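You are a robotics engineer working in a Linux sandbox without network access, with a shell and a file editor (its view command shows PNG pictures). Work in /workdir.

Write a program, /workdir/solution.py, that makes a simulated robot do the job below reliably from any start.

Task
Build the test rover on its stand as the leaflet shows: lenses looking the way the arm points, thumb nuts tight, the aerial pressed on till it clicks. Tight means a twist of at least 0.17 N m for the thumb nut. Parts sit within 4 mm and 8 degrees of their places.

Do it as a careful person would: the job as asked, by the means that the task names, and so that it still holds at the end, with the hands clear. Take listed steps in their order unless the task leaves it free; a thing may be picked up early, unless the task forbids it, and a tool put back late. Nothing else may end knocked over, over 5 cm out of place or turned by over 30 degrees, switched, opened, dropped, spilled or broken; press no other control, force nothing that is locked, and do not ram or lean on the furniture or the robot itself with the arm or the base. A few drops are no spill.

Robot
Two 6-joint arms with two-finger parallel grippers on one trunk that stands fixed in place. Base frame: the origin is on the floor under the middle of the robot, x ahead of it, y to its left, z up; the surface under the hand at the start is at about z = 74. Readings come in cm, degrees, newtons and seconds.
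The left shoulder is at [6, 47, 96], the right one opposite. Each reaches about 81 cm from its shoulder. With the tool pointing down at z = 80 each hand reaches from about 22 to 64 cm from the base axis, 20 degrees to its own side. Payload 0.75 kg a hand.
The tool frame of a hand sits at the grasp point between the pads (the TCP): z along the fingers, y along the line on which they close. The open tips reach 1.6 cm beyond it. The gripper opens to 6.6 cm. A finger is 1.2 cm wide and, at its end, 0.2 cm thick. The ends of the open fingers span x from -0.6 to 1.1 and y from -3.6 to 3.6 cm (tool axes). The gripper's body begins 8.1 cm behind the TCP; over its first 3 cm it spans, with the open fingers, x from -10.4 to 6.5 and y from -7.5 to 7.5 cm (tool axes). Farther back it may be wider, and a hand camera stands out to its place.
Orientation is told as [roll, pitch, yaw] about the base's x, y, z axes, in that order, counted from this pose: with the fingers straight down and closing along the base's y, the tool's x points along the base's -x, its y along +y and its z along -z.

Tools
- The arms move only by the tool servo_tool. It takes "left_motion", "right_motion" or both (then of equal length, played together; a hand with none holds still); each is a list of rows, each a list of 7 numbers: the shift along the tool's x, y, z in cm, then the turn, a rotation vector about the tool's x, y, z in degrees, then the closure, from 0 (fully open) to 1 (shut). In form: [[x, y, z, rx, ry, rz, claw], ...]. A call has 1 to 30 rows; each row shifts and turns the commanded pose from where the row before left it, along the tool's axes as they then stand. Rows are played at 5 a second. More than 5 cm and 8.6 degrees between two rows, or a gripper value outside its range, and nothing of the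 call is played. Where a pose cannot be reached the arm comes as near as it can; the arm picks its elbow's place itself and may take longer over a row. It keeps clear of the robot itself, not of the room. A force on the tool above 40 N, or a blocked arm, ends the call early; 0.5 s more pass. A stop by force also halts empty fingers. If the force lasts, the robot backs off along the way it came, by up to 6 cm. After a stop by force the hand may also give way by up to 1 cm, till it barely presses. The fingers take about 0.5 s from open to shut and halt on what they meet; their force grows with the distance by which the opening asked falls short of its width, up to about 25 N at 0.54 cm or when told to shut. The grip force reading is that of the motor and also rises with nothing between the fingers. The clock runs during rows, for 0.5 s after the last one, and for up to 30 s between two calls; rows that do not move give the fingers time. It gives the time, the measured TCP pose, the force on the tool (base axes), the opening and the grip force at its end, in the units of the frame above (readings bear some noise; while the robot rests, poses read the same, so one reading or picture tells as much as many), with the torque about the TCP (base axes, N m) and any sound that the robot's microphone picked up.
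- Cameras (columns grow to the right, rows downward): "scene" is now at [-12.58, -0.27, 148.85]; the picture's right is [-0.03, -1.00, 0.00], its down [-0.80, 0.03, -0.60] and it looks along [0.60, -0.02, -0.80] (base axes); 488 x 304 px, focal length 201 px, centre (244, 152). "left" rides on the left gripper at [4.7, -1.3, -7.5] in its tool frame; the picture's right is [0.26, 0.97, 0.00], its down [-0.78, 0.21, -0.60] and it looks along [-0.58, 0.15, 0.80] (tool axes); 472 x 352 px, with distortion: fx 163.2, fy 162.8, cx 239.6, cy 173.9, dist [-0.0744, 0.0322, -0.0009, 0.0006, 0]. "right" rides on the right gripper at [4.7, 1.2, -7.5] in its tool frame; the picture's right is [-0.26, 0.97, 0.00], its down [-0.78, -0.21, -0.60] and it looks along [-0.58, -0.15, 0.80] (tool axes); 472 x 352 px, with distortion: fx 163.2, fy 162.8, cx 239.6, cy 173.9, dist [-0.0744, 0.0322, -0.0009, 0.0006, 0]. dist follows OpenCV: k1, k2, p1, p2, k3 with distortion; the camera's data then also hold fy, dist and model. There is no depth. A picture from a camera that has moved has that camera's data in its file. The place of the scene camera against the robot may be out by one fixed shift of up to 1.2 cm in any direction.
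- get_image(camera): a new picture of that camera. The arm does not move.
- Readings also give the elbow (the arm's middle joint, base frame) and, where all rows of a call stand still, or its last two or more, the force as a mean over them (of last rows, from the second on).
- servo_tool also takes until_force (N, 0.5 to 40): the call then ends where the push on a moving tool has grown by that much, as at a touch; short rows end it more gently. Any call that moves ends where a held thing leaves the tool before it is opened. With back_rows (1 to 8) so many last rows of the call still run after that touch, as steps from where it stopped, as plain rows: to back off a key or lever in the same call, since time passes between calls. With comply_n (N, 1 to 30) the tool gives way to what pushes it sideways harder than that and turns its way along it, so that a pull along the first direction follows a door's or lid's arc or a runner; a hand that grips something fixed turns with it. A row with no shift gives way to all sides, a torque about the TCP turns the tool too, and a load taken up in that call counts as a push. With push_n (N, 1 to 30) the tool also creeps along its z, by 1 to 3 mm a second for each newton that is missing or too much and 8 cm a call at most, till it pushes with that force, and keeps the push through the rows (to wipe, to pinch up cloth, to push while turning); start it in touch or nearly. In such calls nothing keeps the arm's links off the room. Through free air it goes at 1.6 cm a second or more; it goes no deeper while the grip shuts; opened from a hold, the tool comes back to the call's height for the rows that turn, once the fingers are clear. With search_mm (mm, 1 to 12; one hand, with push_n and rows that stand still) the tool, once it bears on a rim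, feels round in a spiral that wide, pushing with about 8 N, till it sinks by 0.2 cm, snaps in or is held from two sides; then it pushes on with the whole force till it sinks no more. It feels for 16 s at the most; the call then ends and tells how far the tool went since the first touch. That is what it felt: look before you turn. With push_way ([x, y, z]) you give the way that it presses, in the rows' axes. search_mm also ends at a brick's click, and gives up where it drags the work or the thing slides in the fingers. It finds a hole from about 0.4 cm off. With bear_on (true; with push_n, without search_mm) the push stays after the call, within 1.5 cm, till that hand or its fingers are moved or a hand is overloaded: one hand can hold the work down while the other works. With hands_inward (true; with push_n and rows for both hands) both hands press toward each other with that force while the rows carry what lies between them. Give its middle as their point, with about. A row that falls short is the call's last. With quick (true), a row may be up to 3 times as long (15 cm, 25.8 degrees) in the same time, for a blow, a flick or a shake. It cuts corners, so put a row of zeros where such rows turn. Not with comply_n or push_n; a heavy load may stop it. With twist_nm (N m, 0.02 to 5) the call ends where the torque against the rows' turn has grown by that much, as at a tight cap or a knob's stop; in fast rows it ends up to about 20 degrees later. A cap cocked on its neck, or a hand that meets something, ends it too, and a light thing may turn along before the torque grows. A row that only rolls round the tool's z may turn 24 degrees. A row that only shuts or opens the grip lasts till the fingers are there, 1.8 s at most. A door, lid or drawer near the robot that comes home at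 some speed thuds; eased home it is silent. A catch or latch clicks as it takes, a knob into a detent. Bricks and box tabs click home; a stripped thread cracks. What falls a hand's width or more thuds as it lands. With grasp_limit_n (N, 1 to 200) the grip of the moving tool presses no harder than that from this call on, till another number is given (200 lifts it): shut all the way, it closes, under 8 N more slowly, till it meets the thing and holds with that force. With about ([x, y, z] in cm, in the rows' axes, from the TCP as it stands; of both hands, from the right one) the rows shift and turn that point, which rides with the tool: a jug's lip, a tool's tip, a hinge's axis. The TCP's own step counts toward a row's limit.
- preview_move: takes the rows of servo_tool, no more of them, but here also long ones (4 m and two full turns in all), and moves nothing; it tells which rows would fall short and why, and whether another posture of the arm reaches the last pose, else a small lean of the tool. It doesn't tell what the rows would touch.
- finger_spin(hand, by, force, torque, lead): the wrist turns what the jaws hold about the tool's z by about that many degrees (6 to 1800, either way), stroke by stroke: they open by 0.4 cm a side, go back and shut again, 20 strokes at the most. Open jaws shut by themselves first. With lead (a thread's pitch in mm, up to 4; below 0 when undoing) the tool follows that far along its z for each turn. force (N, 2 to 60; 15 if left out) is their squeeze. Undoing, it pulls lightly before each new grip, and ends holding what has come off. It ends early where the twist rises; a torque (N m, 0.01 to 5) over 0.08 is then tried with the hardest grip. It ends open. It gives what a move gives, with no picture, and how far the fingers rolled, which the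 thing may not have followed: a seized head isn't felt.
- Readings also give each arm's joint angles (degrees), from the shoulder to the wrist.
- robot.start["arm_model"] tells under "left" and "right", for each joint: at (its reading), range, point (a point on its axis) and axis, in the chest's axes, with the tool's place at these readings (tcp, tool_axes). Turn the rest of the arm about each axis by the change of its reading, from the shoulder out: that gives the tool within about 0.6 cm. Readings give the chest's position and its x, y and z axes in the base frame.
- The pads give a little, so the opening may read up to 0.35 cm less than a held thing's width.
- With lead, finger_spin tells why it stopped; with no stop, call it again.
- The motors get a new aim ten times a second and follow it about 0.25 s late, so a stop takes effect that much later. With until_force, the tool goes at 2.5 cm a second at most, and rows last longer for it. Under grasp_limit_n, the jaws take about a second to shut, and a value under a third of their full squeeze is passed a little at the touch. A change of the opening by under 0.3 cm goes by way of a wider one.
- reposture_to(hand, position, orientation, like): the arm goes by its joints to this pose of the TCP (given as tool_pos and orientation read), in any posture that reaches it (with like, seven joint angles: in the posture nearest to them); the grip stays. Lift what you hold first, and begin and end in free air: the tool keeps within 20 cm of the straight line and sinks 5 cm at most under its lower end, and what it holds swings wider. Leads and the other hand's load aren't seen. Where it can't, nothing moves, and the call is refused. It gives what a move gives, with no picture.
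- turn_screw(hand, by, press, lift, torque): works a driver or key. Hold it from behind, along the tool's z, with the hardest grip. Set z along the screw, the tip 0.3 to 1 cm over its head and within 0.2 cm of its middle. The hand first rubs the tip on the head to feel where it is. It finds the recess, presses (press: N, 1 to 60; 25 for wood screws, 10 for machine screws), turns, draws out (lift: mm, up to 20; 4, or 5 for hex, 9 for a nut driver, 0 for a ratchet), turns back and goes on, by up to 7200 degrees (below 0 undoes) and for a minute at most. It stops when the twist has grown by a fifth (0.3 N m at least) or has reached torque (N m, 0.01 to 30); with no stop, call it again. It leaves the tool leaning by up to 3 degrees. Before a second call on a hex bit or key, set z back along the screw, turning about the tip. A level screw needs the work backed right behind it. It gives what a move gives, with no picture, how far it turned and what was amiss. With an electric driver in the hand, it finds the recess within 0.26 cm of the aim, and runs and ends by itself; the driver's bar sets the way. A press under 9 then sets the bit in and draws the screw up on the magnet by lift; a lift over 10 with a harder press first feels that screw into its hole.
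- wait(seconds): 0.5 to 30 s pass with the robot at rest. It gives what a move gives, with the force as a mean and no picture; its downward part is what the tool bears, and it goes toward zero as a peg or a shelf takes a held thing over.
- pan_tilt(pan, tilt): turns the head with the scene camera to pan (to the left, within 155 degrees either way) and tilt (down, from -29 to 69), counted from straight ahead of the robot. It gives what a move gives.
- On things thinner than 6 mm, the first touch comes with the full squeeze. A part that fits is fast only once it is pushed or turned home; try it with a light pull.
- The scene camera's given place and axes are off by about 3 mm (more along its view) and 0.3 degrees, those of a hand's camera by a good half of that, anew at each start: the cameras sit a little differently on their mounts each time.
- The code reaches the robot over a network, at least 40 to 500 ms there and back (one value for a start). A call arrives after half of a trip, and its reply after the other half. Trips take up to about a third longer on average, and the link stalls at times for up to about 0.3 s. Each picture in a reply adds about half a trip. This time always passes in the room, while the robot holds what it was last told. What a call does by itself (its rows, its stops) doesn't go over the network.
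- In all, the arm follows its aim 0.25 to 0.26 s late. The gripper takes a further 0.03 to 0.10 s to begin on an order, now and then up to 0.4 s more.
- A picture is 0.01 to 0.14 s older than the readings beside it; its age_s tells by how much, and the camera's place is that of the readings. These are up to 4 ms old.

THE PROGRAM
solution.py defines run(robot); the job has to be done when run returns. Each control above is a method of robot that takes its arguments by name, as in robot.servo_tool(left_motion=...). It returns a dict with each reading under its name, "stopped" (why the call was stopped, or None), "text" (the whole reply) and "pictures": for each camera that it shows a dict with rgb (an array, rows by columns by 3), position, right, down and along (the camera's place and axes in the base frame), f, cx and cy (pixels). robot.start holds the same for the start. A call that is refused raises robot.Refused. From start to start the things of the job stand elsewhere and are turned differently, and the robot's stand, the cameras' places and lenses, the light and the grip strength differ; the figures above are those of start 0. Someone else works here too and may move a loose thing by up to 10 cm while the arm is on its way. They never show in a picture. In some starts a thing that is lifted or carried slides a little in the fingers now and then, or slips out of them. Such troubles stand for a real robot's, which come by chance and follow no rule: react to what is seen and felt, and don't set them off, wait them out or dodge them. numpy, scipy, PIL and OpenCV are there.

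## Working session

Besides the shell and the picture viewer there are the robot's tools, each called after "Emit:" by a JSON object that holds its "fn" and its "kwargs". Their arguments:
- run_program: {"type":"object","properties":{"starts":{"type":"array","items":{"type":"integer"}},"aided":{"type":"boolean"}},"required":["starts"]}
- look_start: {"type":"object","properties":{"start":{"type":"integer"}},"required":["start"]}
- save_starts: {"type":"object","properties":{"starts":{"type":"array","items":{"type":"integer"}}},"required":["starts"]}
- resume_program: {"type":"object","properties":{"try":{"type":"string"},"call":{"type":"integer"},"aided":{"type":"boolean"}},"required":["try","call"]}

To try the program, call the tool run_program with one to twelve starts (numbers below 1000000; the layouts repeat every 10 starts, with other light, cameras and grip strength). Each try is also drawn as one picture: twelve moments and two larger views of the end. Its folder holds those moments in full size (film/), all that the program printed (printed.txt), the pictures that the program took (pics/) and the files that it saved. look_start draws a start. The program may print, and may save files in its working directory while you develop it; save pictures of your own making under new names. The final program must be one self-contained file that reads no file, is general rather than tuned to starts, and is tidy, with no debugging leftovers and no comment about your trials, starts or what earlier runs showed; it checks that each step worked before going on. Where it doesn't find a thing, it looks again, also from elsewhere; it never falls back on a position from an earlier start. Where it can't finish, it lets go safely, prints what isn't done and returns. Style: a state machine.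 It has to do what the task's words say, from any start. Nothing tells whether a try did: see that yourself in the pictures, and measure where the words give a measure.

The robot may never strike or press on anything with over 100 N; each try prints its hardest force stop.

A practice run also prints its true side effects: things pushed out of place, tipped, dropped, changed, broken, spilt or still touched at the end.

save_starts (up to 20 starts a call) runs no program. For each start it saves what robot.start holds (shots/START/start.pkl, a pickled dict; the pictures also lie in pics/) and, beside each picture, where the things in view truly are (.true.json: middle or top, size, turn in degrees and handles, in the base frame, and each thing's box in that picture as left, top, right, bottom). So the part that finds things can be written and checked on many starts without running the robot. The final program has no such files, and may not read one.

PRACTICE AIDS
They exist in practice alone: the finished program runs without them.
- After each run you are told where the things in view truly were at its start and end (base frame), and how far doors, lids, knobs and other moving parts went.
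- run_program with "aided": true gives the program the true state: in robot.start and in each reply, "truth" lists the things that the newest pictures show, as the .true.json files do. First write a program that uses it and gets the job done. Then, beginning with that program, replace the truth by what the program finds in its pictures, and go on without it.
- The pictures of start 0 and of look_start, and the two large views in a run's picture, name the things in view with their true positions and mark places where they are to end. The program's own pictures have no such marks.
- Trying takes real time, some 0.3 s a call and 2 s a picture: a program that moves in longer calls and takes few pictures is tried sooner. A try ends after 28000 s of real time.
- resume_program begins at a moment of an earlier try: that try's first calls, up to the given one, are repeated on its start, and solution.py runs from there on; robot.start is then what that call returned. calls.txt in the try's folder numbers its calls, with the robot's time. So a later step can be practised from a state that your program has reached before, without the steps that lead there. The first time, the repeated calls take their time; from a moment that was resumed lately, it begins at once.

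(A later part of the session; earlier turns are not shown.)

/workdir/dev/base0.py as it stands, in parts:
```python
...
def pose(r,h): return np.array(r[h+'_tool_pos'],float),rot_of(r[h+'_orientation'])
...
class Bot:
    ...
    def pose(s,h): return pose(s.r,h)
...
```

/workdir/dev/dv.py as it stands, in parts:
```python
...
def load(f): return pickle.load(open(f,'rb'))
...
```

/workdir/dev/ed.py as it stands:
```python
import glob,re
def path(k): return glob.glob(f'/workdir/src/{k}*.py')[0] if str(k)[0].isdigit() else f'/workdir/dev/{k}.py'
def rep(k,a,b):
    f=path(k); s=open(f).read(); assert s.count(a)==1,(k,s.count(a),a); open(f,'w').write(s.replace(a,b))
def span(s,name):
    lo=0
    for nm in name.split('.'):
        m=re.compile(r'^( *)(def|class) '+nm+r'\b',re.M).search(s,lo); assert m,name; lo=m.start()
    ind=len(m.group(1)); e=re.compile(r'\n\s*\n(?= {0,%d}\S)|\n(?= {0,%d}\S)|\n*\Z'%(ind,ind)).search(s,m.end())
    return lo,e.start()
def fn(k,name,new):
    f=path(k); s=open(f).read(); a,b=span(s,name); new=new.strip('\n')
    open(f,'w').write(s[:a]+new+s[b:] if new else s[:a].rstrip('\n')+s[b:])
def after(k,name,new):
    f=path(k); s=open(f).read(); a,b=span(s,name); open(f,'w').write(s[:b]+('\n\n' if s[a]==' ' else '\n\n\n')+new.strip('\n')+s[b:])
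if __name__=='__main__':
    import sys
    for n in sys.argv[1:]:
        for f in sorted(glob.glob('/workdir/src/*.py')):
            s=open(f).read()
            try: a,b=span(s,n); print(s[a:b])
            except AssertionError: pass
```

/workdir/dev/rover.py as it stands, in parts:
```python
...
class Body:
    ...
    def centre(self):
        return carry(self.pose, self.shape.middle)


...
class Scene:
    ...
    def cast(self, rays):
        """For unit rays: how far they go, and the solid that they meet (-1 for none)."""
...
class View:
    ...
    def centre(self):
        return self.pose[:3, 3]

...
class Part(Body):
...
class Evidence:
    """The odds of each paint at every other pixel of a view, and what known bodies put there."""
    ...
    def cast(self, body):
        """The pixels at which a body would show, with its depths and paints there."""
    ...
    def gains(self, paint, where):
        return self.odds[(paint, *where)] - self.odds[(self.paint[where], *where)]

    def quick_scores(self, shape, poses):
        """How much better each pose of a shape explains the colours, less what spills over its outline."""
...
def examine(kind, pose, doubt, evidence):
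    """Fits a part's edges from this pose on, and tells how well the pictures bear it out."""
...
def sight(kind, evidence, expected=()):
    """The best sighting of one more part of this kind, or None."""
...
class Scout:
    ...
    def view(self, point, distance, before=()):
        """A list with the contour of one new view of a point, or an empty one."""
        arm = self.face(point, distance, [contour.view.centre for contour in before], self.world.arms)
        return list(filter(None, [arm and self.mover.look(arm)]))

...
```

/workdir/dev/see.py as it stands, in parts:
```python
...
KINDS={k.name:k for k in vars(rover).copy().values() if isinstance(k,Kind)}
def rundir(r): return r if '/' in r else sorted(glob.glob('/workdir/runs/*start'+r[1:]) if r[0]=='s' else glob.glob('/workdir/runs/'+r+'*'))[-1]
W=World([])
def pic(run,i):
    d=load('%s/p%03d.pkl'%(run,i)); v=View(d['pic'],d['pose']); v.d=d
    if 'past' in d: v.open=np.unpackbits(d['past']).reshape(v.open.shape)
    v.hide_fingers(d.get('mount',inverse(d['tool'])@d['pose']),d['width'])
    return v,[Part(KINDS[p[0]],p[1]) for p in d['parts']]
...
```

View /workdir/tmp/a.png

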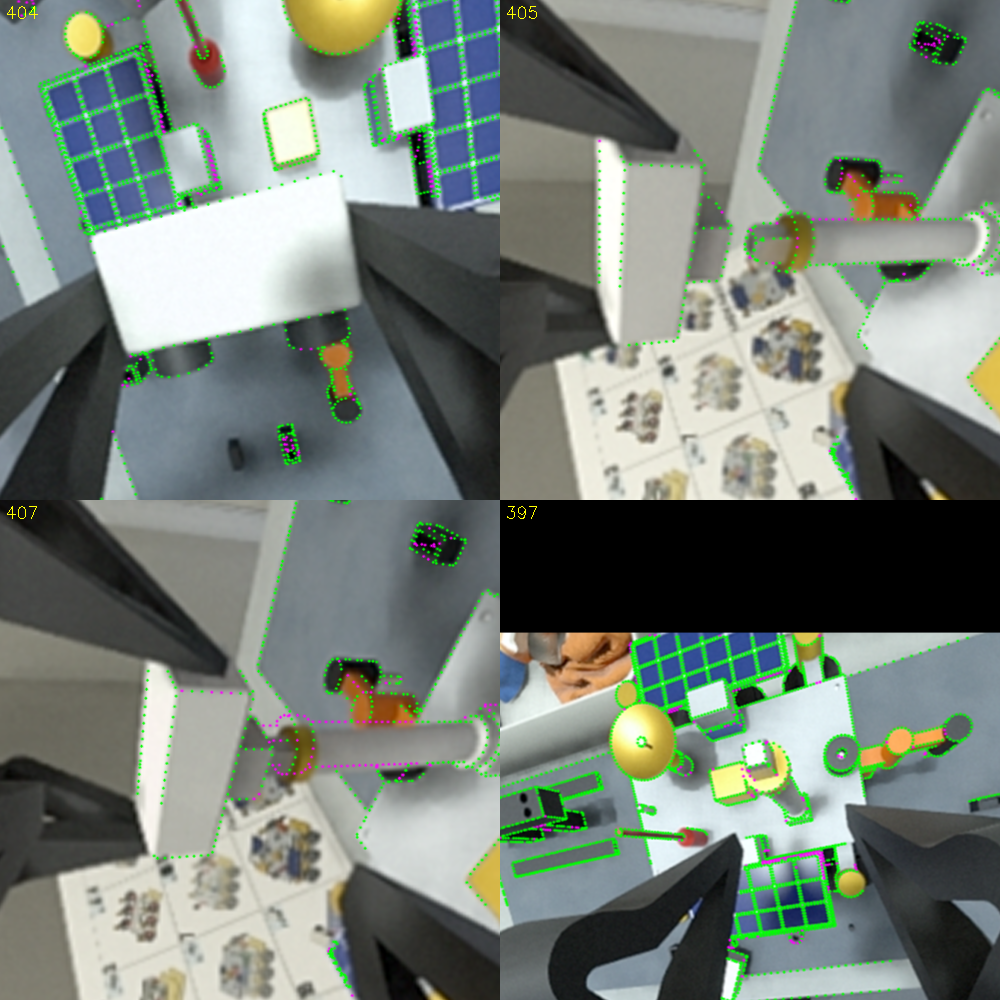

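```bash
cd /workdir/dev; ./py ed.py View Contour
```

```text
class View:
    """An undistorted picture, with the pose of its camera in the bench's frame."""

    def __init__(self, picture, pose):
        self.pose, self.focal = pose, picture["f"]
        self.middle = np.array([picture["cx"], picture["cy"]])
        rgb = np.ascontiguousarray(picture["rgb"], np.uint8)
        self.size = np.array(rgb.shape[1::-1])
        self.open = np.zeros(rgb.shape[:2], np.uint8)
        self.open[2:-2, 2:-2] = 1
        if "dist" in picture:
            ideal = np.array([[self.focal, 0, self.middle[0]], [0, self.focal, self.middle[1]], EZ])
            lens = ideal.copy()
            lens[1, 1] = picture["fy"]
            maps = cv2.initUndistortRectifyMap(lens, np.array(picture["dist"], float), None, ideal,
                                               rgb.shape[1::-1], cv2.CV_32FC1)
            rgb = cv2.remap(rgb, *maps, cv2.INTER_CUBIC, borderMode=cv2.BORDER_REPLICATE)
        self.rgb, self.tones = rgb, tones(rgb)
        self.mount, self.width, self.fingers, self.past_fingers = np.eye(4), 0, {}, self.open

    @property
    def centre(self):
        return self.pose[:3, 3]

    def hide_fingers(self, mount, width):
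        """Marks what the hand itself covers; mount is the camera's pose in the tool's frame."""
        self.open[-40:] = 0
        self.mount, self.width, self.past_fingers = mount, width, self.open.copy()
        for side in SIDES:
            covered = np.zeros_like(self.open)
            for piece in FINGER_PIECES:
                local = carry(inverse(mount), (piece + EY * width / 2) * (1, side, 1))
                pixels = local[:, :2] / np.maximum(local[:, 2:], 0.2) * self.focal + self.middle
                cv2.fillConvexPoly(covered, cv2.convexHull(np.rint(pixels).astype(np.int32)), 1)
            self.fingers[side] = covered + cv2.dilate(covered, cv2.getStructuringElement(cv2.MORPH_ELLIPSE, (9, 9)))
            self.open &= self.fingers[side] == 0

    def hide_balls(self, centres, radii):
        sight = centres - self.centre
        first = unit(np.cross(sight, self.pose[:3, 0]))
        second, around = np.cross(unit(sight), first), np.arange(8)[:, None, None] * np.pi / 4
        pixels, depth = self.project(centres + radii[:, None] * (np.cos(around) * first + np.sin(around) * second))
        for n in np.flatnonzero(depth.min(0) > 1):
            cv2.fillConvexPoly(self.open, np.rint(pixels[:, n]).astype(np.int32), 0)

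    def project(self, points):
        """Pixels and depths of points."""
        local = (points - self.centre) @ self.pose[:3, :3]
        depth = local[..., 2]
        return local[..., :2] / np.maximum(depth, 1e-3)[..., None] * self.focal + self.middle, depth

    def rays(self, pixels):
        flat = (np.asarray(pixels) - self.middle) / self.focal
        return unit(np.concatenate([flat, np.ones_like(flat[..., :1])], -1)) @ self.pose[:3, :3].T

    def pick(self, image, pixels):
        """The image's values at the nearest pixels."""
        pixels = np.clip(pixels + 0.5, 0, self.size - 1).astype(int)
        return image[pixels[..., 1], pixels[..., 0]]

    def shows(self, points, pixels):
        """For each point, which of its pixels are in the picture with no hand in front of the point."""
        shown = self.pick(self.past_fingers, pixels) > 0
        x, y, z = carry(self.mount @ inverse(self.pose), points).T
        for side, covered in self.fingers.items():
            between = np.maximum(side * y, side * self.mount[1, 3]) < self.width / 2 - 0.3
            shown &= (self.pick(covered, pixels) == 0) | (between | (x > np.clip(1.7 - 0.31 * z, 1.2, 3.4)))[:, None]
        return shown
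class Contour:
    """The visible model edges of some bodies in a view, and the picture's edges across them."""

    def __init__(self, view, bodies, scenery, reach, spacing=3):
        parts = []
        for n, body in enumerate(bodies):
            points, tangents, lines = body.shape.outline(carry(inverse(body.pose), view.centre))
            parts.append((np.full(len(lines), n), points, carry(body.pose, points),
                          tangents @ body.pose[:3, :3].T, lines + 4096 * n + 2048))
        owner, local, points, tangents, lines = (np.concatenate(p) for p in zip(*parts))
        pixels, depth = view.project(points)
        keep = np.flatnonzero((depth > 1) & view.shows(points, pixels[:, None])[:, 0])
        along = view.project(points[keep] + 0.01 * tangents[keep])[0] - pixels[keep]
        across = unit(along[:, ::-1] * (1, -1))
        cell = np.where(abs(along[:, 0]) > abs(along[:, 1]), pixels[keep, 0] // spacing,
                        pixels[keep, 1] // spacing + 500) + 1000 * (along.sum(1) > 0)
        first = np.unique(lines[keep] * 2000 + cell, return_index=True)[1]
        keep, across = keep[first], across[first]
        scene = Scene(list(bodies) + [b for b in scenery if b not in bodies], view.centre)
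        sight = points[keep] - view.centre
        seen = scene.cast(unit(sight))[0] > norm(sight, axis=1) - 0.06
        keep, across = keep[seen], across[seen]
        self.view, self.bodies, self.across = view, bodies, across
        self.owner, self.local, self.pixels = owner[keep], local[keep], pixels[keep]
        self.lines = np.unique(lines[keep], return_inverse=True)[1]
        self.paints = []
        for beside in (self.pixels - across, self.pixels + across):
            depth, solid = scene.cast(view.rays(beside))
            finger = sum(view.pick(covered, beside) == 2 for covered in view.fingers.values())
            self.paints.append(np.where(finger * (depth > norm(sight[seen], axis=1) + 1), BLACK, scene.paint[solid]))
        self.dev = [np.concatenate([b.dev[k] for b in bodies])[keep] for k in (0, 1)] if hasattr(bodies[0], "dev") else None  # DEV
        self.steps = np.arange(-reach, reach + 0.1, 0.5)
        self.contrast, self.places = np.zeros(0), self.steps
        self.strength = self._strengths(points[keep]) if len(keep) else np.zeros((0, len(self.steps)))
        self.worth = (0.4 + 0.6 * self.contrast) / (1 + np.bincount(self.lines)[self.lines] / 12)

    def _strengths(self, points):
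        """How well each step across each edge looks like the edge that is expected there."""
        steps = np.r_[self.steps[0] - 0.5, self.steps, self.steps[-1] + 0.5]
        spots = (self.pixels[:, None] + steps[:, None] * self.across[:, None]).astype(np.float32)
        aside = (self.across[:, None, ::-1] * (1, -1)).astype(np.float32)
        profile = sum(cv2.remap(self.view.tones, spots + k * aside, None, cv2.INTER_CUBIC)
                      for k in (-1, 0, 1)) / 3
        change = profile[:, 2:] - profile[:, :-2]
        size = norm(change, axis=2)
        expected = PAINT_TONES[self.paints[1]] - PAINT_TONES[self.paints[0]]
        expected[(self.paints[0] == UNKNOWN) | (self.paints[1] == UNKNOWN)] = 0
        self.contrast = np.minimum(norm(expected, axis=1) / 0.2, 1)
        agreement = np.einsum("nsk,nk->ns", change, unit(expected)) / (size + 1e-6)
        trust = 1 - self.contrast[:, None] * (1 - np.clip(agreement + 0.3, 0.02, 1))
        before, after = np.roll(size, 1, 1), np.roll(size, -1, 1)
        peak = (size > before) & (size >= after) & self.view.shows(points, spots[:, 1:-1])
        peak[:, [0, -1]] = False
        bend = np.minimum(before + after - 2 * size, -1e-6)
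        self.places = self.steps + np.where(peak, 0.25 * (before - after) / bend, 0)
        return peak * trust * size ** 2 / (size ** 2 + 0.025 ** 2)

    def gearing(self):
        """The edge points, the pixels that they have moved across, and those they move for a cm."""
        poses = np.array([b.pose for b in self.bodies])[self.owner]
        points = np.einsum("nij,nj->ni", poses[:, :3, :3], self.local) + poses[:, :3, 3]
        pixels, depth = self.view.project(points)
        slant = ((pixels - self.view.middle) * self.across).sum(1)
        pull = np.c_[self.across * self.view.focal, -slant] / np.maximum(depth, 1)[:, None]
        return points, ((pixels - self.pixels) * self.across).sum(1), pull @ self.view.pose[:3, :3].T

    def match(self, moved, blur):
        """The errors of the edge points in pixels, and their weights."""
        errors = self.places - moved[:, None]
        votes = self.strength * np.exp(-0.5 * (errors / np.reshape(blur, (-1, 1))) ** 2)
        total = votes.sum(1)
        self.support = total / (total + 0.3)
        return (votes * errors).sum(1) / (total + 1e-9), self.support * self.worth

    def backing(self, body=None):
        """The share of a body's clear edges that the picture shows, and the number of their points."""
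        clear = self.contrast * (self.owner == self.bodies.index(body) if body else 1)
        return clear @ self.support / (0.75 * clear.sum() + 1e-6), clear.sum()
```

```bash
cd /workdir/dev; ./py ed.py Arm; grep -n "STIFFNESS\|FRICTION\|_BALLS\b" ../src/50_arm.py | head
```

```text
class Arm:
    """One arm: its readings, and the errors by which its true pose differs from them.

    The rows of `errors` are the joints' offsets, their give under load, and twists of the arm's
    root, of the camera on its mount and of the tool. The last holds only near the present posture.
    """

    DRIFT = spread(0.35, 0.1)
    DOUBT = block_diag(np.diag([1, 1, 1, 9, 4, 7]), np.diag([1e-6, 0.01, 0.03, 0.5, 0.5, 1e-6]),
                       spread(0.5, 1.1), spread(0.2, 0.17), DRIFT)

    def __init__(self, side, start, base):
        self.side, self.shoulder = side, shift(6, 47 if side == "left" else -47, 96)
        self.mirror = (-1, 1, 1, -1, 1, -1) if side == "left" else 1
        self.root, self.errors = base @ self.shoulder, np.zeros((5, 6))
        self.read(start)
        self.mount = inverse(self.shoulder @ links(self.joints)[2]) @ camera_pose(start["pictures"][side])
        self.aim, self.claw, self.heading = self.joints, 0.0, np.zeros(6)
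        self.seen_at, self.strays = self.joints, np.inf
        self.part = self.grip = None

    def read(self, reply):
        angles = Rotation.from_euler("xyz", reply[self.side + "_orientation"], degrees=True)
        tool = frame(angles.as_matrix() * (-1, 1, -1), reply[self.side + "_tool_pos"])
        self.joints = joints_for(inverse(self.shoulder) @ tool)
        self.width = reply[self.side + "_gripper_width"]

    def read_picture(self, picture):
        self.joints = joints_for(inverse(self.shoulder) @ camera_pose(picture) @ inverse(self.mount))

    def frames(self, joints, errors=None):
        """The true frames of forearm, tool and camera on the bench."""
        offsets, give, root, mount, drift = np.moveaxis(self.errors if errors is None else errors, -2, 0)
        _, fore, tool = links(joints + offsets + give * loads(joints))
        root = self.root @ screw(root)
        tool = root @ tool @ screw(drift)
        return root @ fore, tool, tool @ self.mount @ screw(mount)

    @property
    def tool(self):
        return self.frames(self.joints)[1]

    @property
    def parked(self):
        return abs(self.joints - PARKED)[:3].max() < 8

    def solve(self, tool):
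        """The readings at which the tool truly has this pose on the bench."""
        offsets, give, root, _, drift = self.errors
        joints = joints_for(inverse(self.root @ screw(root)) @ tool @ inverse(screw(drift))) - offsets
        joints -= give * loads(joints)
        return (joints + 180) % 360 - 180

    def aim_for(self, joints, change):
        """The aim that brings joints, which move by this change, to these angles."""
        return joints + SAG * loads(joints) + FRICTION * np.tanh(change / (0.3 * FRICTION))

    def sway(self, link, pivot):
        """How the tool (1) or the camera (2) twists about a pivot with each of the errors."""
        nudged = self.errors + 1e-5 * np.eye(30).reshape(30, 5, 6)
        motions = self.frames(self.joints, nudged)[link] @ inverse(self.frames(self.joints)[link])
        return np.c_[motions[:, (2, 0, 1), (1, 2, 0)], carry(motions, pivot) - pivot].T / 1e-5

    def slack(self, swing=3, share=1.0):
        """The doubt of a held part's pose, in the tool's axes: it may slide, and swing about the pads."""
        gearing = np.eye(6)
        gearing[3:, :3] = skew((0.3, 0, 0.7) - carry(inverse(self.grip), self.part.shape.middle))
        return gearing @ (share * spread((2, 0, 3), (0.14, 0.07, 0.14)) + spread((0, swing, 0), 0)) @ gearing.T

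    def balls(self, joints, laden=False):
        """Centres and radii of balls that cover hand and forearm and, if laden, what the hand holds."""
        fore, tool, _ = self.frames(joints)
        hand = hand_balls(self.width)
        if laden and self.part:
            hand = np.vstack([hand, np.pad(carry(inverse(self.grip), self.part.shape.hull), ((0, 0), (0, 1)))])
        return (np.concatenate([carry(tool, hand[:, :3]), carry(fore, FOREARM_BALLS[:, :3])], -2),
                np.r_[hand[:, 3], FOREARM_BALLS[:, 3]])
12:FRICTION = np.array([0.2, 0.65, 0.5, 0.16, 0.25, 0.25])
15:STIFFNESS = np.array([1.2, 3, 3, 0.85, 1, 0.25])
66:FINGER_BALLS = finger_balls()
67:HAND_BALLS = np.array(
72:FOREARM_BALLS = np.array([(0, 0, z, 3.8) for z in (0, 5, 10, 15, 20, 25)])
77:    finger = FINGER_BALLS + (0, width / 2, 0, 0)
78:    return np.vstack([finger, finger * (1, -1, 1, 1), HAND_BALLS])
141:        return joints + SAG * loads(joints) + FRICTION * np.tanh(change / (0.3 * FRICTION))
161:        return (np.concatenate([carry(tool, hand[:, :3]), carry(fore, FOREARM_BALLS[:, :3])], -2),
162:                np.r_[hand[:, 3], FOREARM_BALLS[:, 3]])
```

```bash
cd /workdir/dev; ./py zoom.py dish 0,0,3 3.6 12 038_start120 038_start127 038_start129 far=22
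```

```text
176
```

View /workdir/tmp/a.png

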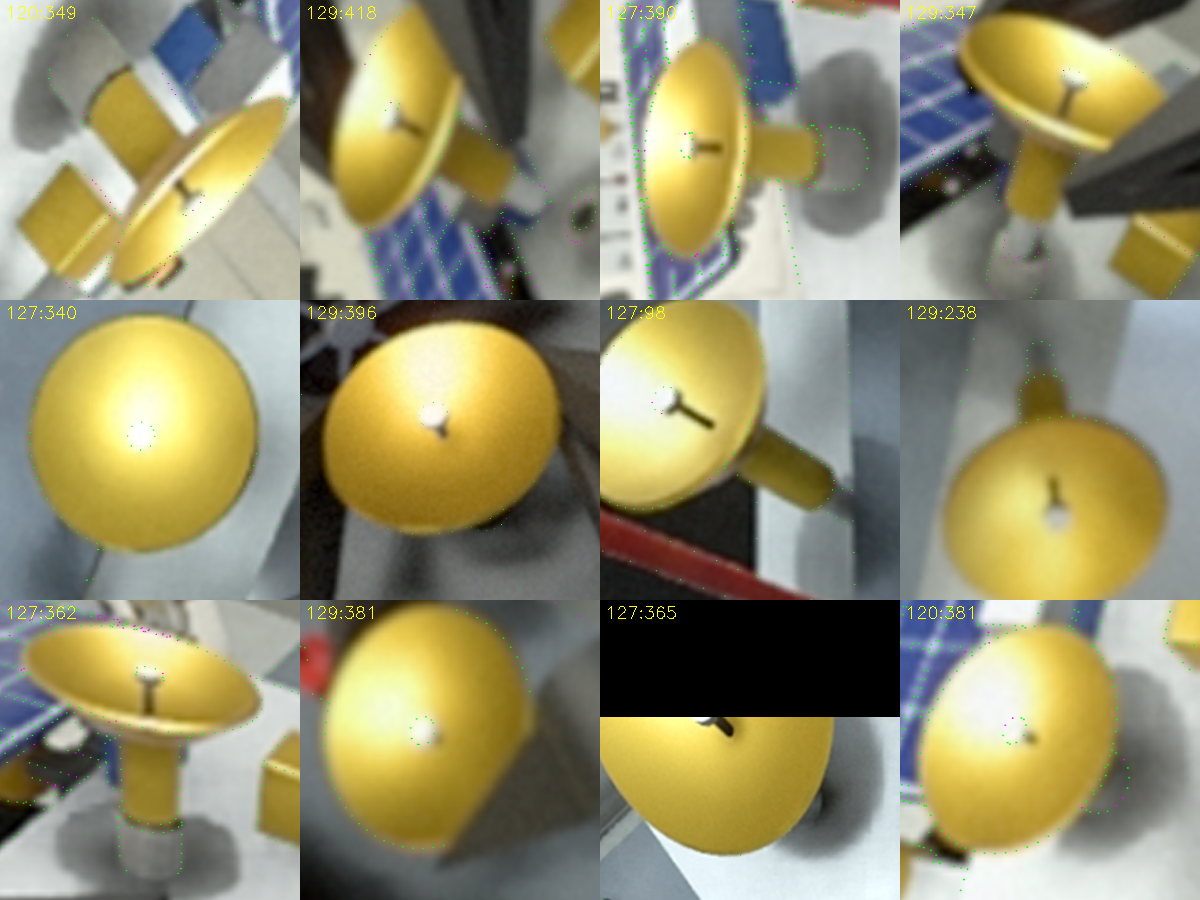

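```bash
cd /workdir/dev; ./py zoom.py "camera head" 0,0,1 3.4 8 038_start120 038_start127 038_start129 038_start123 far=22 N=350; ./l2 038s120 1318 1352 | grep -v look | cut -c1-170; ./l2 038s127 1670 2100 | grep sink | cut -c1-110 | awk 'NR%4==0'
```

```text
162
1318 approach r err [-.1 .1 .1 -.07 -.01 -.05]
1322 approach r err [-.4 .1 -0. -.02 -.04 -.08]
1325 route .9 (0.0s) [('right', 5.29, 'SEAT', 'tilt 7')]
1325 FIT camera head (0, 0)
1329 approach r err [.1 -0. .1 .11 -.07 -.01]
1340 sink r to 0,0 : (288) -1,-1,277 2,-3,190 1,0,129 6,0,118 1,2,96 7,-6,72 13,-7,70 7,-8,38 lag .49/0.90 [-.1 -.3 -.1]
1345 sink r to 0,0 : (39) 7,-8,-1 17,4,-1 14,3,-1 lag 1.35/1.05 [-.3 -1.3 -.6]
1347 CHECK camera head (0, 0)
1352 SEATED? camera head [.1 -1.1 -.5 -.03 0. .02]
1352 REVIEW None (0, 0)
1712 sink r to 0,0 : (221) -2,6,192 11,3,124 -7,13,127 8,25,122 11,29,122 13,37,123 lag 1.10/0.90 [1.1 -1.1 .1
1752 sink r to 0,0 : (231) -19,6,187 12,-2,137 0,14,127 17,30,123 21,35,123 23,39,122 lag .97/0.90 [1.1 -1. -.
1793 sink r to 0,0 : (225) -1,4,191 10,6,138 -5,9,124 6,2,125 -3,32,121 -3,35,120 5,40,122 lag 1.17/0.90 [1.6 
1847 sink r to 0,0 : (234) 1,19,199 -3,-4,128 7,11,126 13,22,123 23,32,124 25,38,124 lag 1.08/0.90 [1.3 -.9 -.
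1890 sink r to 0,0 : (232) -11,2,184 5,0,139 1,8,125 4,13,124 19,26,123 23,36,121 29,40,121 lag 1.16/0.90 [1.3
1933 sink r to 0,0 : (220) 0,4,193 -4,8,124 3,13,122 15,16,122 19,26,118 23,29,118 lag 1.06/0.90 [1.3 -.9 -.6]
1989 sink r to 0,0 : (224) 5,5,205 4,2,149 0,-5,125 -9,4,122 6,16,123 14,30,122 19,41,122 lag 1.11/0.90 [1.1 -
2032 sink r to 0,0 : (240) 1,11,205 -1,7,154 8,9,125 4,0,123 6,6,121 18,20,120 23,23,120 lag 1.07/0.90 [1.4 -1
2072 sink r to 0,0 : (220) -1,4,190 -4,3,125 3,27,124 13,27,123 20,36,122 23,40,121 lag 1.08/0.90 [1.4 -1. -.1
```

View /workdir/tmp/a.png

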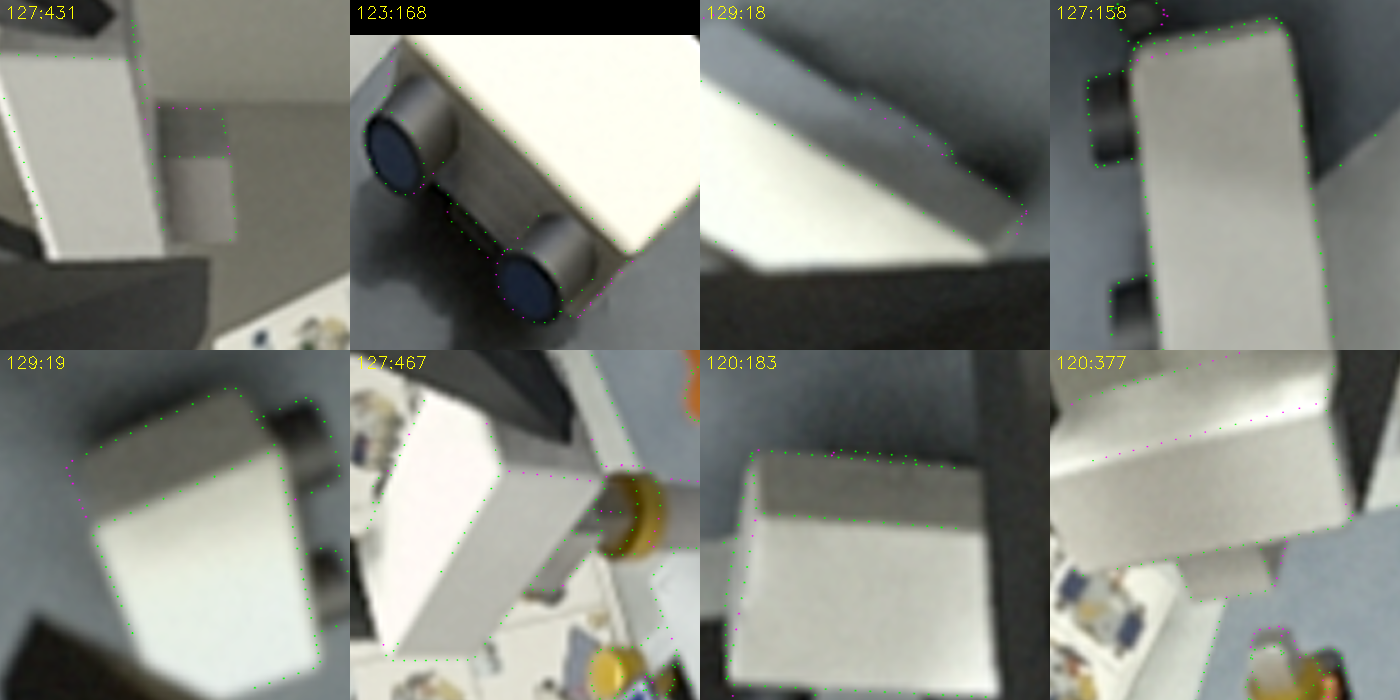

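```bash
cd /workdir/dev; ./l2 038s123 773 830 | cut -c1-170; ./l2 038s123 830 932 | grep -v "look\|in_hand F" | cut -c1-150; ./l2 038s123 0 773 | grep -i "nut" | cut -c1-150
```

```text
773 look 228 right .91 c.1 .05 .98/287 m[-.3 .1 0. .01 -.02 .03] 
773 SEATED? deck [-.3 -.1 .1 -.05 .08 .05]
773 INSPECT thumb nut (8.6, 0)
776 look 229 left .85 c.1 .06
778 look 230 left .90 c.1 .04
778 admit thumb nut [-24.3 7.6 -.2] .75 up .48
778 route 4.8 (1.6s) [('right', 2.45, 'SEAT', 'tilt 60')]
778 PICK thumb nut (8.6, 0)
783 look 231 right .83 c.1 .06 .67/72 m[1.2 .9 3.1 .04 .01 .31] 
785 approach r err [-0. -0. -0. .11 -.02 .05]
786 look 232 right .69 c.2 .07 .64/76 m[1. -.4 .8 .02 .01 -.04] 
789 approach r err [.2 -.1 .2 .01 .07 .08]
792 look 233 right .70 c.1 .03 .55/45 m[-2.2 -9.2 -3.4 .47 -.13 -.28] 
792 in_hand False [0. 0. 0. 0. 0. 0.] [.68 .83 .68 .67 .64]
792 route 2.4 (1.1s) [('right', 2.32, 'SEAT', 'tilt 70')]
792 FIT thumb nut (8.6, 0)
794 look 234 right .87 c.2 .03 .67/47 m[-1.2 -.4 .9 -.03 .12 -.1] 
794 in_hand True [-.6 17.1 .2 -.56 .03 -.42] [.84 .61 .69 .69 .69]
795 look 235 right .88 c.0 .02 .88/49 m[.3 -.8 -0. .03 -.33 .4] 
795 TROUBLE it has turned in the fingers in ['fit', 'lower', 'watch']
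796 look 236 right .88 c.0 .03 .96/48 m[-.2 -.3 -.1 .03 -.14 .11] 
796 route 7.3 (1.4s) [('right', 2.32, 'SEAT', 'tilt 88')]
796 FIT thumb nut (8.6, 0)
798 look 237 right .89 c.1 .04 .97/49 m[-.5 -0. -.1 -.01 -.04 .04] 
800 approach r err [.2 -.2 -.2 .06 -.06 -.02]
802 look 238 right .90 c.1 .03 .98/48 m[.1 -.1 -.1 0. -.02 .01] 
803 look 239 left .80 c.1 .09 .91/43 m[-.8 .3 -.6 .07 -.32 .19] 
811 sink r to 0,0 : (273) 10,-19,232 -7,-2,197 0,-1,137 3,2,117 -2,3,118 6,5,117 16,1,110 21,-2,109 lag 1.08/0.83 [1.2 -.5 -0.]
812 look 240 right .87 c.1 .05 .98/47 m[.5 -.5 .1 -.02 .11 -.02] 
813 look 241 left .83 c.1 .04 .95/40 m[-.4 .2 -.1 .04 -.1 .06] 
821 sink r to 0,-5 : (218) -10,-2,166 -3,-4,143 -6,-6,123 5,-6,116 11,-10,112 21,-11,111 lag .99/0.82 [1. -.7 -.2]
822 look 242 right .87 c.1 .03 .98/47 m[.4 -.3 .1 -.03 .1 -.03] 
823 look 243 left .84 c.2 .03 .96/40 m[-.3 0. -.2 .04 -.1 .06] 
832 sink r to -5,-5 : (214) -9,-3,177 -13,-6,144 -6,-3,125 -2,3,112 7,3,111 10,1,109 16,0,103 lag .97/0.82 [.6 -.6 .2]
842 sink r to -5,-5 : (204) -9,-5,163 -24,-1,118 -3,-3,111 3,-4,113 5,-5,108 14,-8,109 lag 1.03/0.83 [.8 -.2 -.1]
852 sink r to -10,-5 : (209) -19,-3,171 -20,3,126 -8,-2,123 -8,-4,123 -4,-7,120 4,-8,115 lag 1.01/0.82 [1.1 -.6 .2]
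862 sink r to -5,-15 : (218) -18,-6,180 -7,-18,151 -1,-19,122 3,-19,122 1,-19,118 8,-19,114 lag .95/0.82 [.9 -.5 .3]
872 sink r to -20,0 : (213) -31,6,175 -33,4,150 -19,6,121 -20,3,116 -10,2,110 2,1,112 lag 1.05/0.82 [.8 -.9 .2]
882 sink r to -20,-5 : (219) -25,1,182 -27,0,158 -20,-5,120 -13,-6,119 -10,-8,116 1,-10,113 lag .99/0.82 [1.2 -.6 -.1]
892 sink r to -15,-15 : (217) -18,-10,180 -23,-12,154 -13,-15,120 -7,-19,111 -4,-22,109 7,-22,104 lag .92/0.81 [.8 -.5 -.1]
902 sink r to -20,-5 : (214) -23,-2,173 -29,-2,139 -10,-1,125 -14,-3,124 -7,-7,122 -2,-9,118 lag .95/0.81 [1.1 -.6 -.1]
912 sink r to -20,-15 : (219) -33,-14,186 -12,-15,156 -18,-12,128 -12,-14,120 -3,-15,117 0,-18,114 lag .90/0.81 [1. -.7 -.1]
922 sink r to 20,-15 : (217) 16,-10,187 21,-12,160 17,-15,120 21,-17,115 37,-21,112 42,-23,111 lag .92/0.81 [1.2 -.5 -.1]
926 TROUBLE it does not go in in ['fit', 'lower']
929 route inf (4.4s) []
929 TROUBLE no way to bring it there in ['plan']
931 route inf (6.2s) []
931 TROUBLE no way to bring it there in ['plan']
34 admit thumb nut [10.6 -11. .9] .97 up 1.00
34 admit thumb nut [-24.2 7.7 0.] .98 up .02
144 INSPECT thumb nut aside (-.44, -.48)
148 admit thumb nut [10.7 -10.9 .9] .98 up 1.00
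148 PICK thumb nut aside (-.44, -.48)
160 SET_DOWN thumb nut aside (-.44, -.48)
773 INSPECT thumb nut (8.6, 0)
```

```bash
cd /workdir/dev; ./py see.py 038_start123 229 230 231 232 233 236 239 241 c=2.6 N=330 n=4
```

```text
(no output)
```

View /workdir/tmp/a.png

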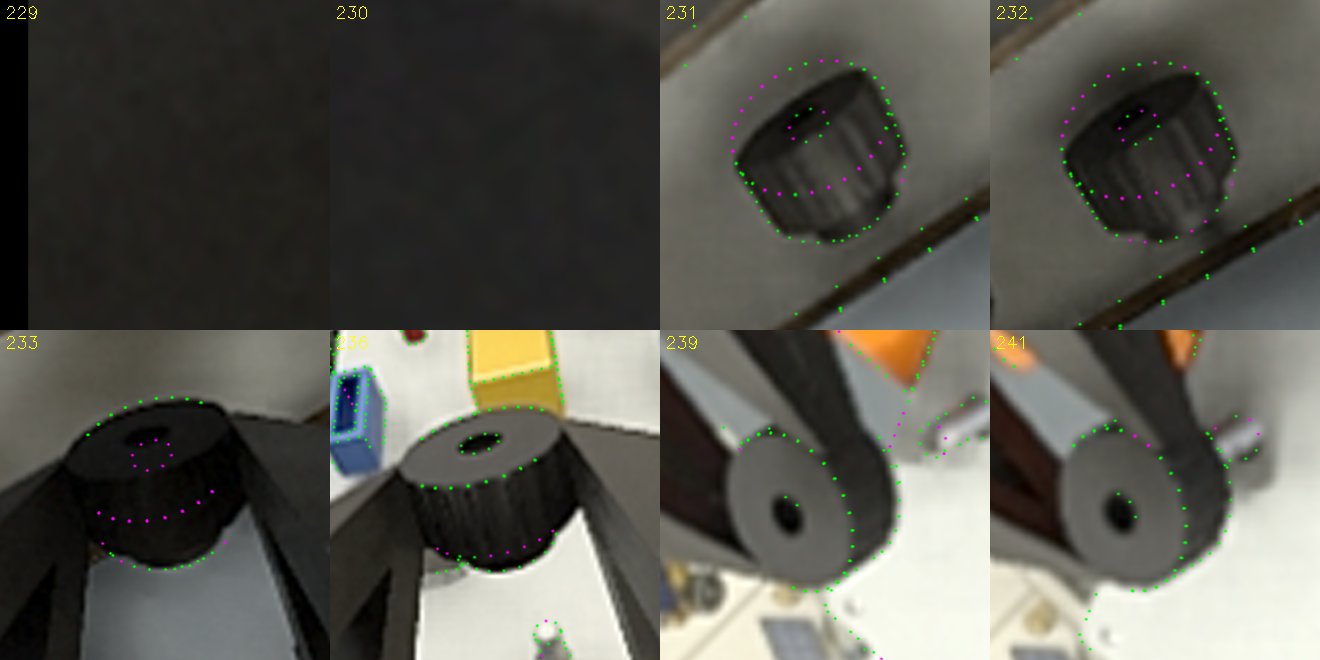

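```bash
cd /workdir/dev; for s in 120 127; do echo == $s; ./l2 038s$s 0 1300 | grep -i "nut\|rake" | cut -c1-110; done; echo; ./l2 038s129 0 2200 | grep -i "head" | cut -c1-110
```

```text
== 120
34 admit thumb nut [7.6 -11.6 .9] .96 up 1.00
34 admit thumb nut [12. 2. .7] .97 up 1.00
53 INSPECT thumb nut aside (-.44, -.48)
57 admit thumb nut [7.7 -11.6 .9] .81 up 1.00
57 PICK thumb nut aside (-.44, -.48)
70 SET_DOWN thumb nut aside (-.44, -.48)
85 INSPECT thumb nut aside (-.44, -.48)
856 INSPECT thumb nut (8.6, 0)
861 admit thumb nut [-18.3 -44.1 .9] .87 up 1.00
861 PICK thumb nut (8.6, 0)
864 INSPECT thumb nut (8.6, 0)
869 admit thumb nut [-15.5 -36.8 .9] .82 up 1.00
869 PICK thumb nut (8.6, 0)
881 FIT thumb nut (8.6, 0)
902 CHECK thumb nut (8.6, 0)
907 SEATED? thumb nut [.3 .2 0. .04 -.01 .53]
907 TIGHTEN thumb nut (8.6, 0)
1000 NUT at [.01 -.01 -.11] 2736 3 True
1033 admit thumb nut [11.9 1.9 .9] .93 up 1.00
1042 INSPECT thumb nut (-8.6, 0)
1077 admit thumb nut [11.9 1.9 .9] .91 up 1.00
== 127
34 admit thumb nut [1.4 47.7 -.1] .94 up 1.00
34 admit thumb nut [10.4 -14.6 .9] .95 up 1.00
920 INSPECT thumb nut (-8.6, 0)
923 INSPECT thumb nut (8.6, 0)
929 admit thumb nut [10.5 -14.4 .9] .93 up 1.00
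929 PICK thumb nut (8.6, 0)
941 FIT thumb nut (8.6, 0)
965 CHECK thumb nut (8.6, 0)
971 SEATED? thumb nut [4.9 2.8 0. -.03 .04 .56]
971 TIGHTEN thumb nut (8.6, 0)
1091 NUT at [-.06 .07 .02] 3102 0 True
1123 admit thumb nut [1.7 47.7 -.1] .94 up 1.00
1123 INSPECT thumb nut (-8.6, 0)

34 admit camera head [-10.5 5.1 1.7] .76 up 1.00
62 INSPECT camera head aside (-.44, -.48)
66 admit camera head [-10.4 5.3 1.7] .87 up 1.00
66 PICK camera head aside (-.44, -.48)
78 SET_DOWN camera head aside (-.44, -.48)
2071 admit camera head [14.1 -29.9 .8] .60 up .00
2079 admit camera head [17.5 -11.5 2.] .74 up -.27
2079 INSPECT camera head (0, 0)
2119 admit camera head [-5.5 29.5 1.7] .89 up 1.00
```

```bash
cd /workdir/dev; cat > hist.py <<'EOF'
# hist.py run name : when a kind's parts changed
from see import *
run=rundir(sys.argv[1]); last=None
for f in sorted(glob.glob(run+'/p???.pkl')):
    d=load(f); now=[Part(KINDS[p[0]],p[1]).centre for p in d['parts'] if p[0]==sys.argv[2] and not p[2]]
    if last is None or len(now)!=len(last) or now and abs(np.array(now)-last).max()>.6: print(f[-7:-4],d['n'],np.round(now,1).tolist()); last=np.array(now)
EOF
./py hist.py 038_start129 "camera head"; ./py hist.py 038_start120 "thumb nut"
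```

```text
001 1 []
017 37 [[-10.6, 5.2, 1.7]]
029 64 []
031 69 [[-10.6, 5.2, 1.7]]
033 78 []
036 93 [[-5.5, 29.5, 1.7]]
145 477 []
516 2121 [[-5.5, 29.5, 1.7]]
001 1 []
017 36 [[7.6, -11.5, 0.9], [12.2, 2.0, 0.6]]
026 55 [[12.0, 1.9, 0.8]]
028 61 [[11.9, 1.9, 0.8], [7.6, -11.6, 0.9]]
030 70 [[11.9, 1.9, 0.8]]
033 85 [[11.9, 1.9, 0.8], [-18.4, -44.1, 0.7]]
034 88 [[-18.4, -44.1, 0.7]]
251 859 []
253 864 [[-18.5, -44.2, 0.9]]
254 867 []
256 872 [[-15.6, -36.8, 0.9]]
258 881 []
266 907 [[-0.5, -9.1, 10.8]]
268 1000 [[-0.6, -9.1, 10.2]]
283 1036 [[-0.6, -9.1, 10.3], [11.8, 1.8, 0.9]]
287 1045 [[-0.6, -9.1, 10.3]]
302 1079 [[-0.6, -9.1, 10.3], [11.9, 1.9, 0.9]]
```

```bash
cd /workdir/dev; ./py see.py 038_start129 142 143 144 145 146 147 148 149 c=7 at=-5.5,29.5,1.7 N=300 n=4; ./l2 038s129 465 490 | cut -c1-120
```

```text
467 sink l to 0,0 : (108) 1,-4,83 3,-4,42 4,-5,-2 13,-6,-5 24,-10,-5 lag .96/0.65 [.3 -.2 .2]
468 look 142 left .79 c.1 .06 .81/33 m[-.3 0. -0. .01 -.1 -.04] 
469 look 143 right .84 c.1 .09 .71/61 m[.4 .1 .2 .01 .06 .07] 
469 CHECK wheel leg (-7.8, 5.53)
474 look 144 left .79 c.1 .09 .91/81 m[-1.3 1.3 0. .02 -.09 -.17] 
474 SEATED? wheel leg [-.6 1.2 1. .09 -.21 -.11]
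477 look 145 left .76 c.3 .10
479 look 146 left .77 c.1 .05
481 look 147 left .70 c.1 .06
483 look 148 left .78 c.3 .15
483 route 1.7 (0.1s) [('left', 2.15, 'SEAT', 'tilt 37')]
483 PICK wheel leg (0, -5.53)
486 look 149 left .79 c.2 .10 .83/121 m[-.1 0. .5 -.01 -.03 0.] 
488 approach l err [-.3 .2 -0. .01 -.11 -.07]
489 look 150 left .75 c.1 .02 .80/124 m[.1 .2 -.4 .01 .02 -.01] 
```

View /workdir/tmp/a.png

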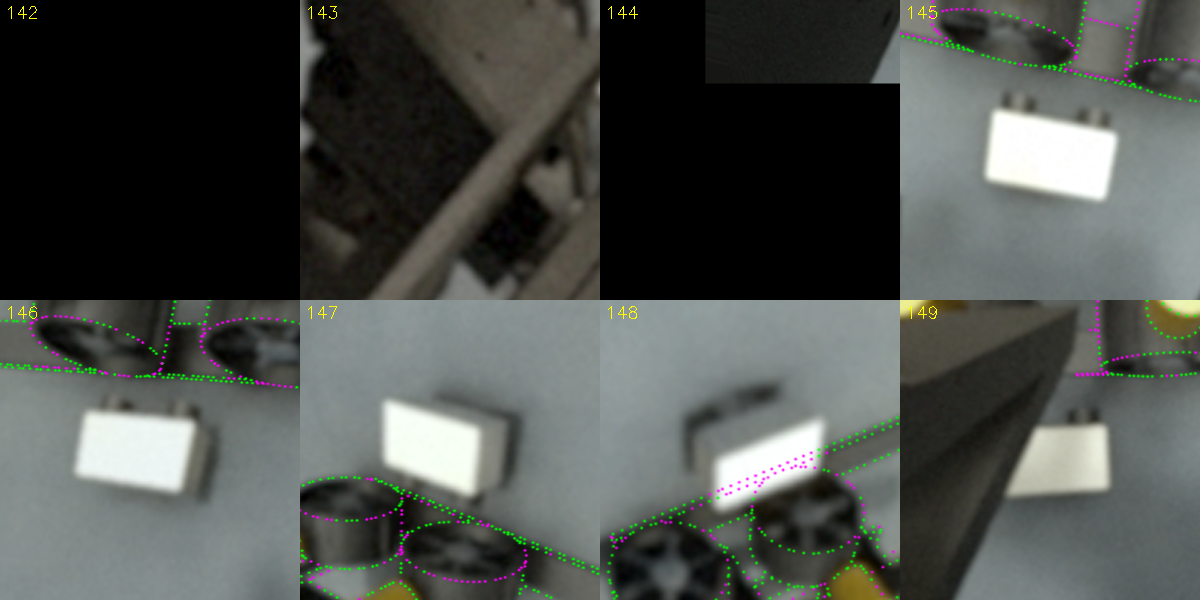

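```bash
cd /workdir/dev; cat > t4.py <<'EOF'
from see import *
def test(r,ids,name,src,k=0):
    run=rundir(r); _,parts=pic(run,ids[0]); T=[p for p in pic(run,src)[1] if p.name==name][k].pose; kind=KINDS[name]
    ev=[Evidence(pic(run,i)[0],W.fixed+W.beyond[:3]+parts) for i in ids]
    s=examine(kind,T,RESTING,ev); print(name,'true',np.round(s[:3],2),np.round(DEV[-1],2),T[:3,2].round(2))
    for e in ev:
        where,_,paint=e.cast(Part(kind,s.pose)); print('   ',e.view.centre.round(),[(int(p),int((paint==p).sum()),round(float(e.odds[(paint,*where)][paint==p].mean()),2),round(float(e.gains(paint,where)[paint==p].mean()),2)) for p in np.unique(paint)],e.quick_scores(kind.shape,T[None]).round(1))
    for _ in range(2):
        s=sight(kind,ev,[T]); print(s and (np.round(s[:3],2),Part(kind,s.pose).centre.round(1),s.pose[:3,2].round(2)))
    return ev,T
if __name__=='__main__':
    ev,T=test('038_start129',(145,146,147,148),'camera head',144)
    for e in ev:
        where,_,paint=e.cast(Part(HEAD,T)); px=e.view.rgb[::2,::2][where][paint==WHITE]; print(np.percentile(px,(20,50,80),axis=0).round().tolist(), np.median(e.view.rgb[::2,::2][e.paint==MAT],axis=0))
    test('038_start123',(229,230),'thumb nut',228)
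    print(MIX)
EOF
./py t4.py; grep -n "UNKNOWN, MAT" -A1 ../src/*.py | head -4
```

```text
camera head true [1320.21    0.      0.82] [  0.82  -1.41   0.84 245.  ] [ 0. -0.  1.]
    [-8. 32. 25.] [(3, 254, -1.76, 1.09), (5, 40, -1.75, 1.63)] [23.5]
    [-10.  18.  23.] [(3, 247, -0.96, 0.18), (5, 30, -1.75, 1.57)] [4.9]
    [-14.  45.  22.] [(3, 219, -1.19, 1.33), (5, 18, -1.59, 1.85)] [29.1]
    [-28.  17.  22.] [(3, 165, -1.84, 0.18), (5, 5, -2.27, 0.0)] [5.7]
(array([949.47,   1.  ,   0.65]), array([-5.1, 29.3,  1.8]), array([-0.24,  0.24,  0.94]))
(array([1272.39,    0.  ,    0.84]), array([-5.5, 29.6,  1.7]), array([-0.01,  0.  ,  1.  ]))
[[252.0, 253.0, 246.0], [255.0, 255.0, 254.0], [255.0, 255.0, 255.0]] [109. 120. 120.]
[[168.0, 174.0, 166.0], [230.0, 241.0, 236.0], [232.0, 243.0, 239.0]] [101. 110. 109.]
[[108.0, 110.0, 102.0], [232.0, 240.0, 226.0], [245.0, 255.0, 243.0]] [109. 120. 119.]
[[88.0, 92.0, 86.0], [134.0, 140.0, 135.0], [252.0, 255.0, 254.0]] [112. 123. 124.]
thumb nut true [706.03   1.     0.85] [ 0.85 -0.36  2.93 90.38] [-1.    0.06  0.07]
    [-28.   9.  18.] [(5, 94, -0.17, 3.31), (14, 36, -0.05, 3.41)] [12.4]
    [-16.  15.  28.] [(5, 44, -1.09, 2.05)] [8.]
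(array([797.75,   1.  ,   0.75]), array([-24.3,   7.6,  -0.2]), array([-0.83,  0.27,  0.48]))
(array([797.75,   1.  ,   0.75]), array([-24.3,   7.6,  -0.2]), array([-0.83,  0.27,  0.48]))
[[ 0.33  0.34  0.33]
 [ 1.   -1.    0.  ]
 [ 0.5   0.5  -1.  ]]
../src/20_shapes.py:4:(UNKNOWN, MAT, TABLE, WHITE, METAL, BLACK, GOLD, YELLOW, ORANGE, RED, GREEN, BLUE, NAVY,
../src/20_shapes.py-5- BROWN, SLATE) = range(15)
```

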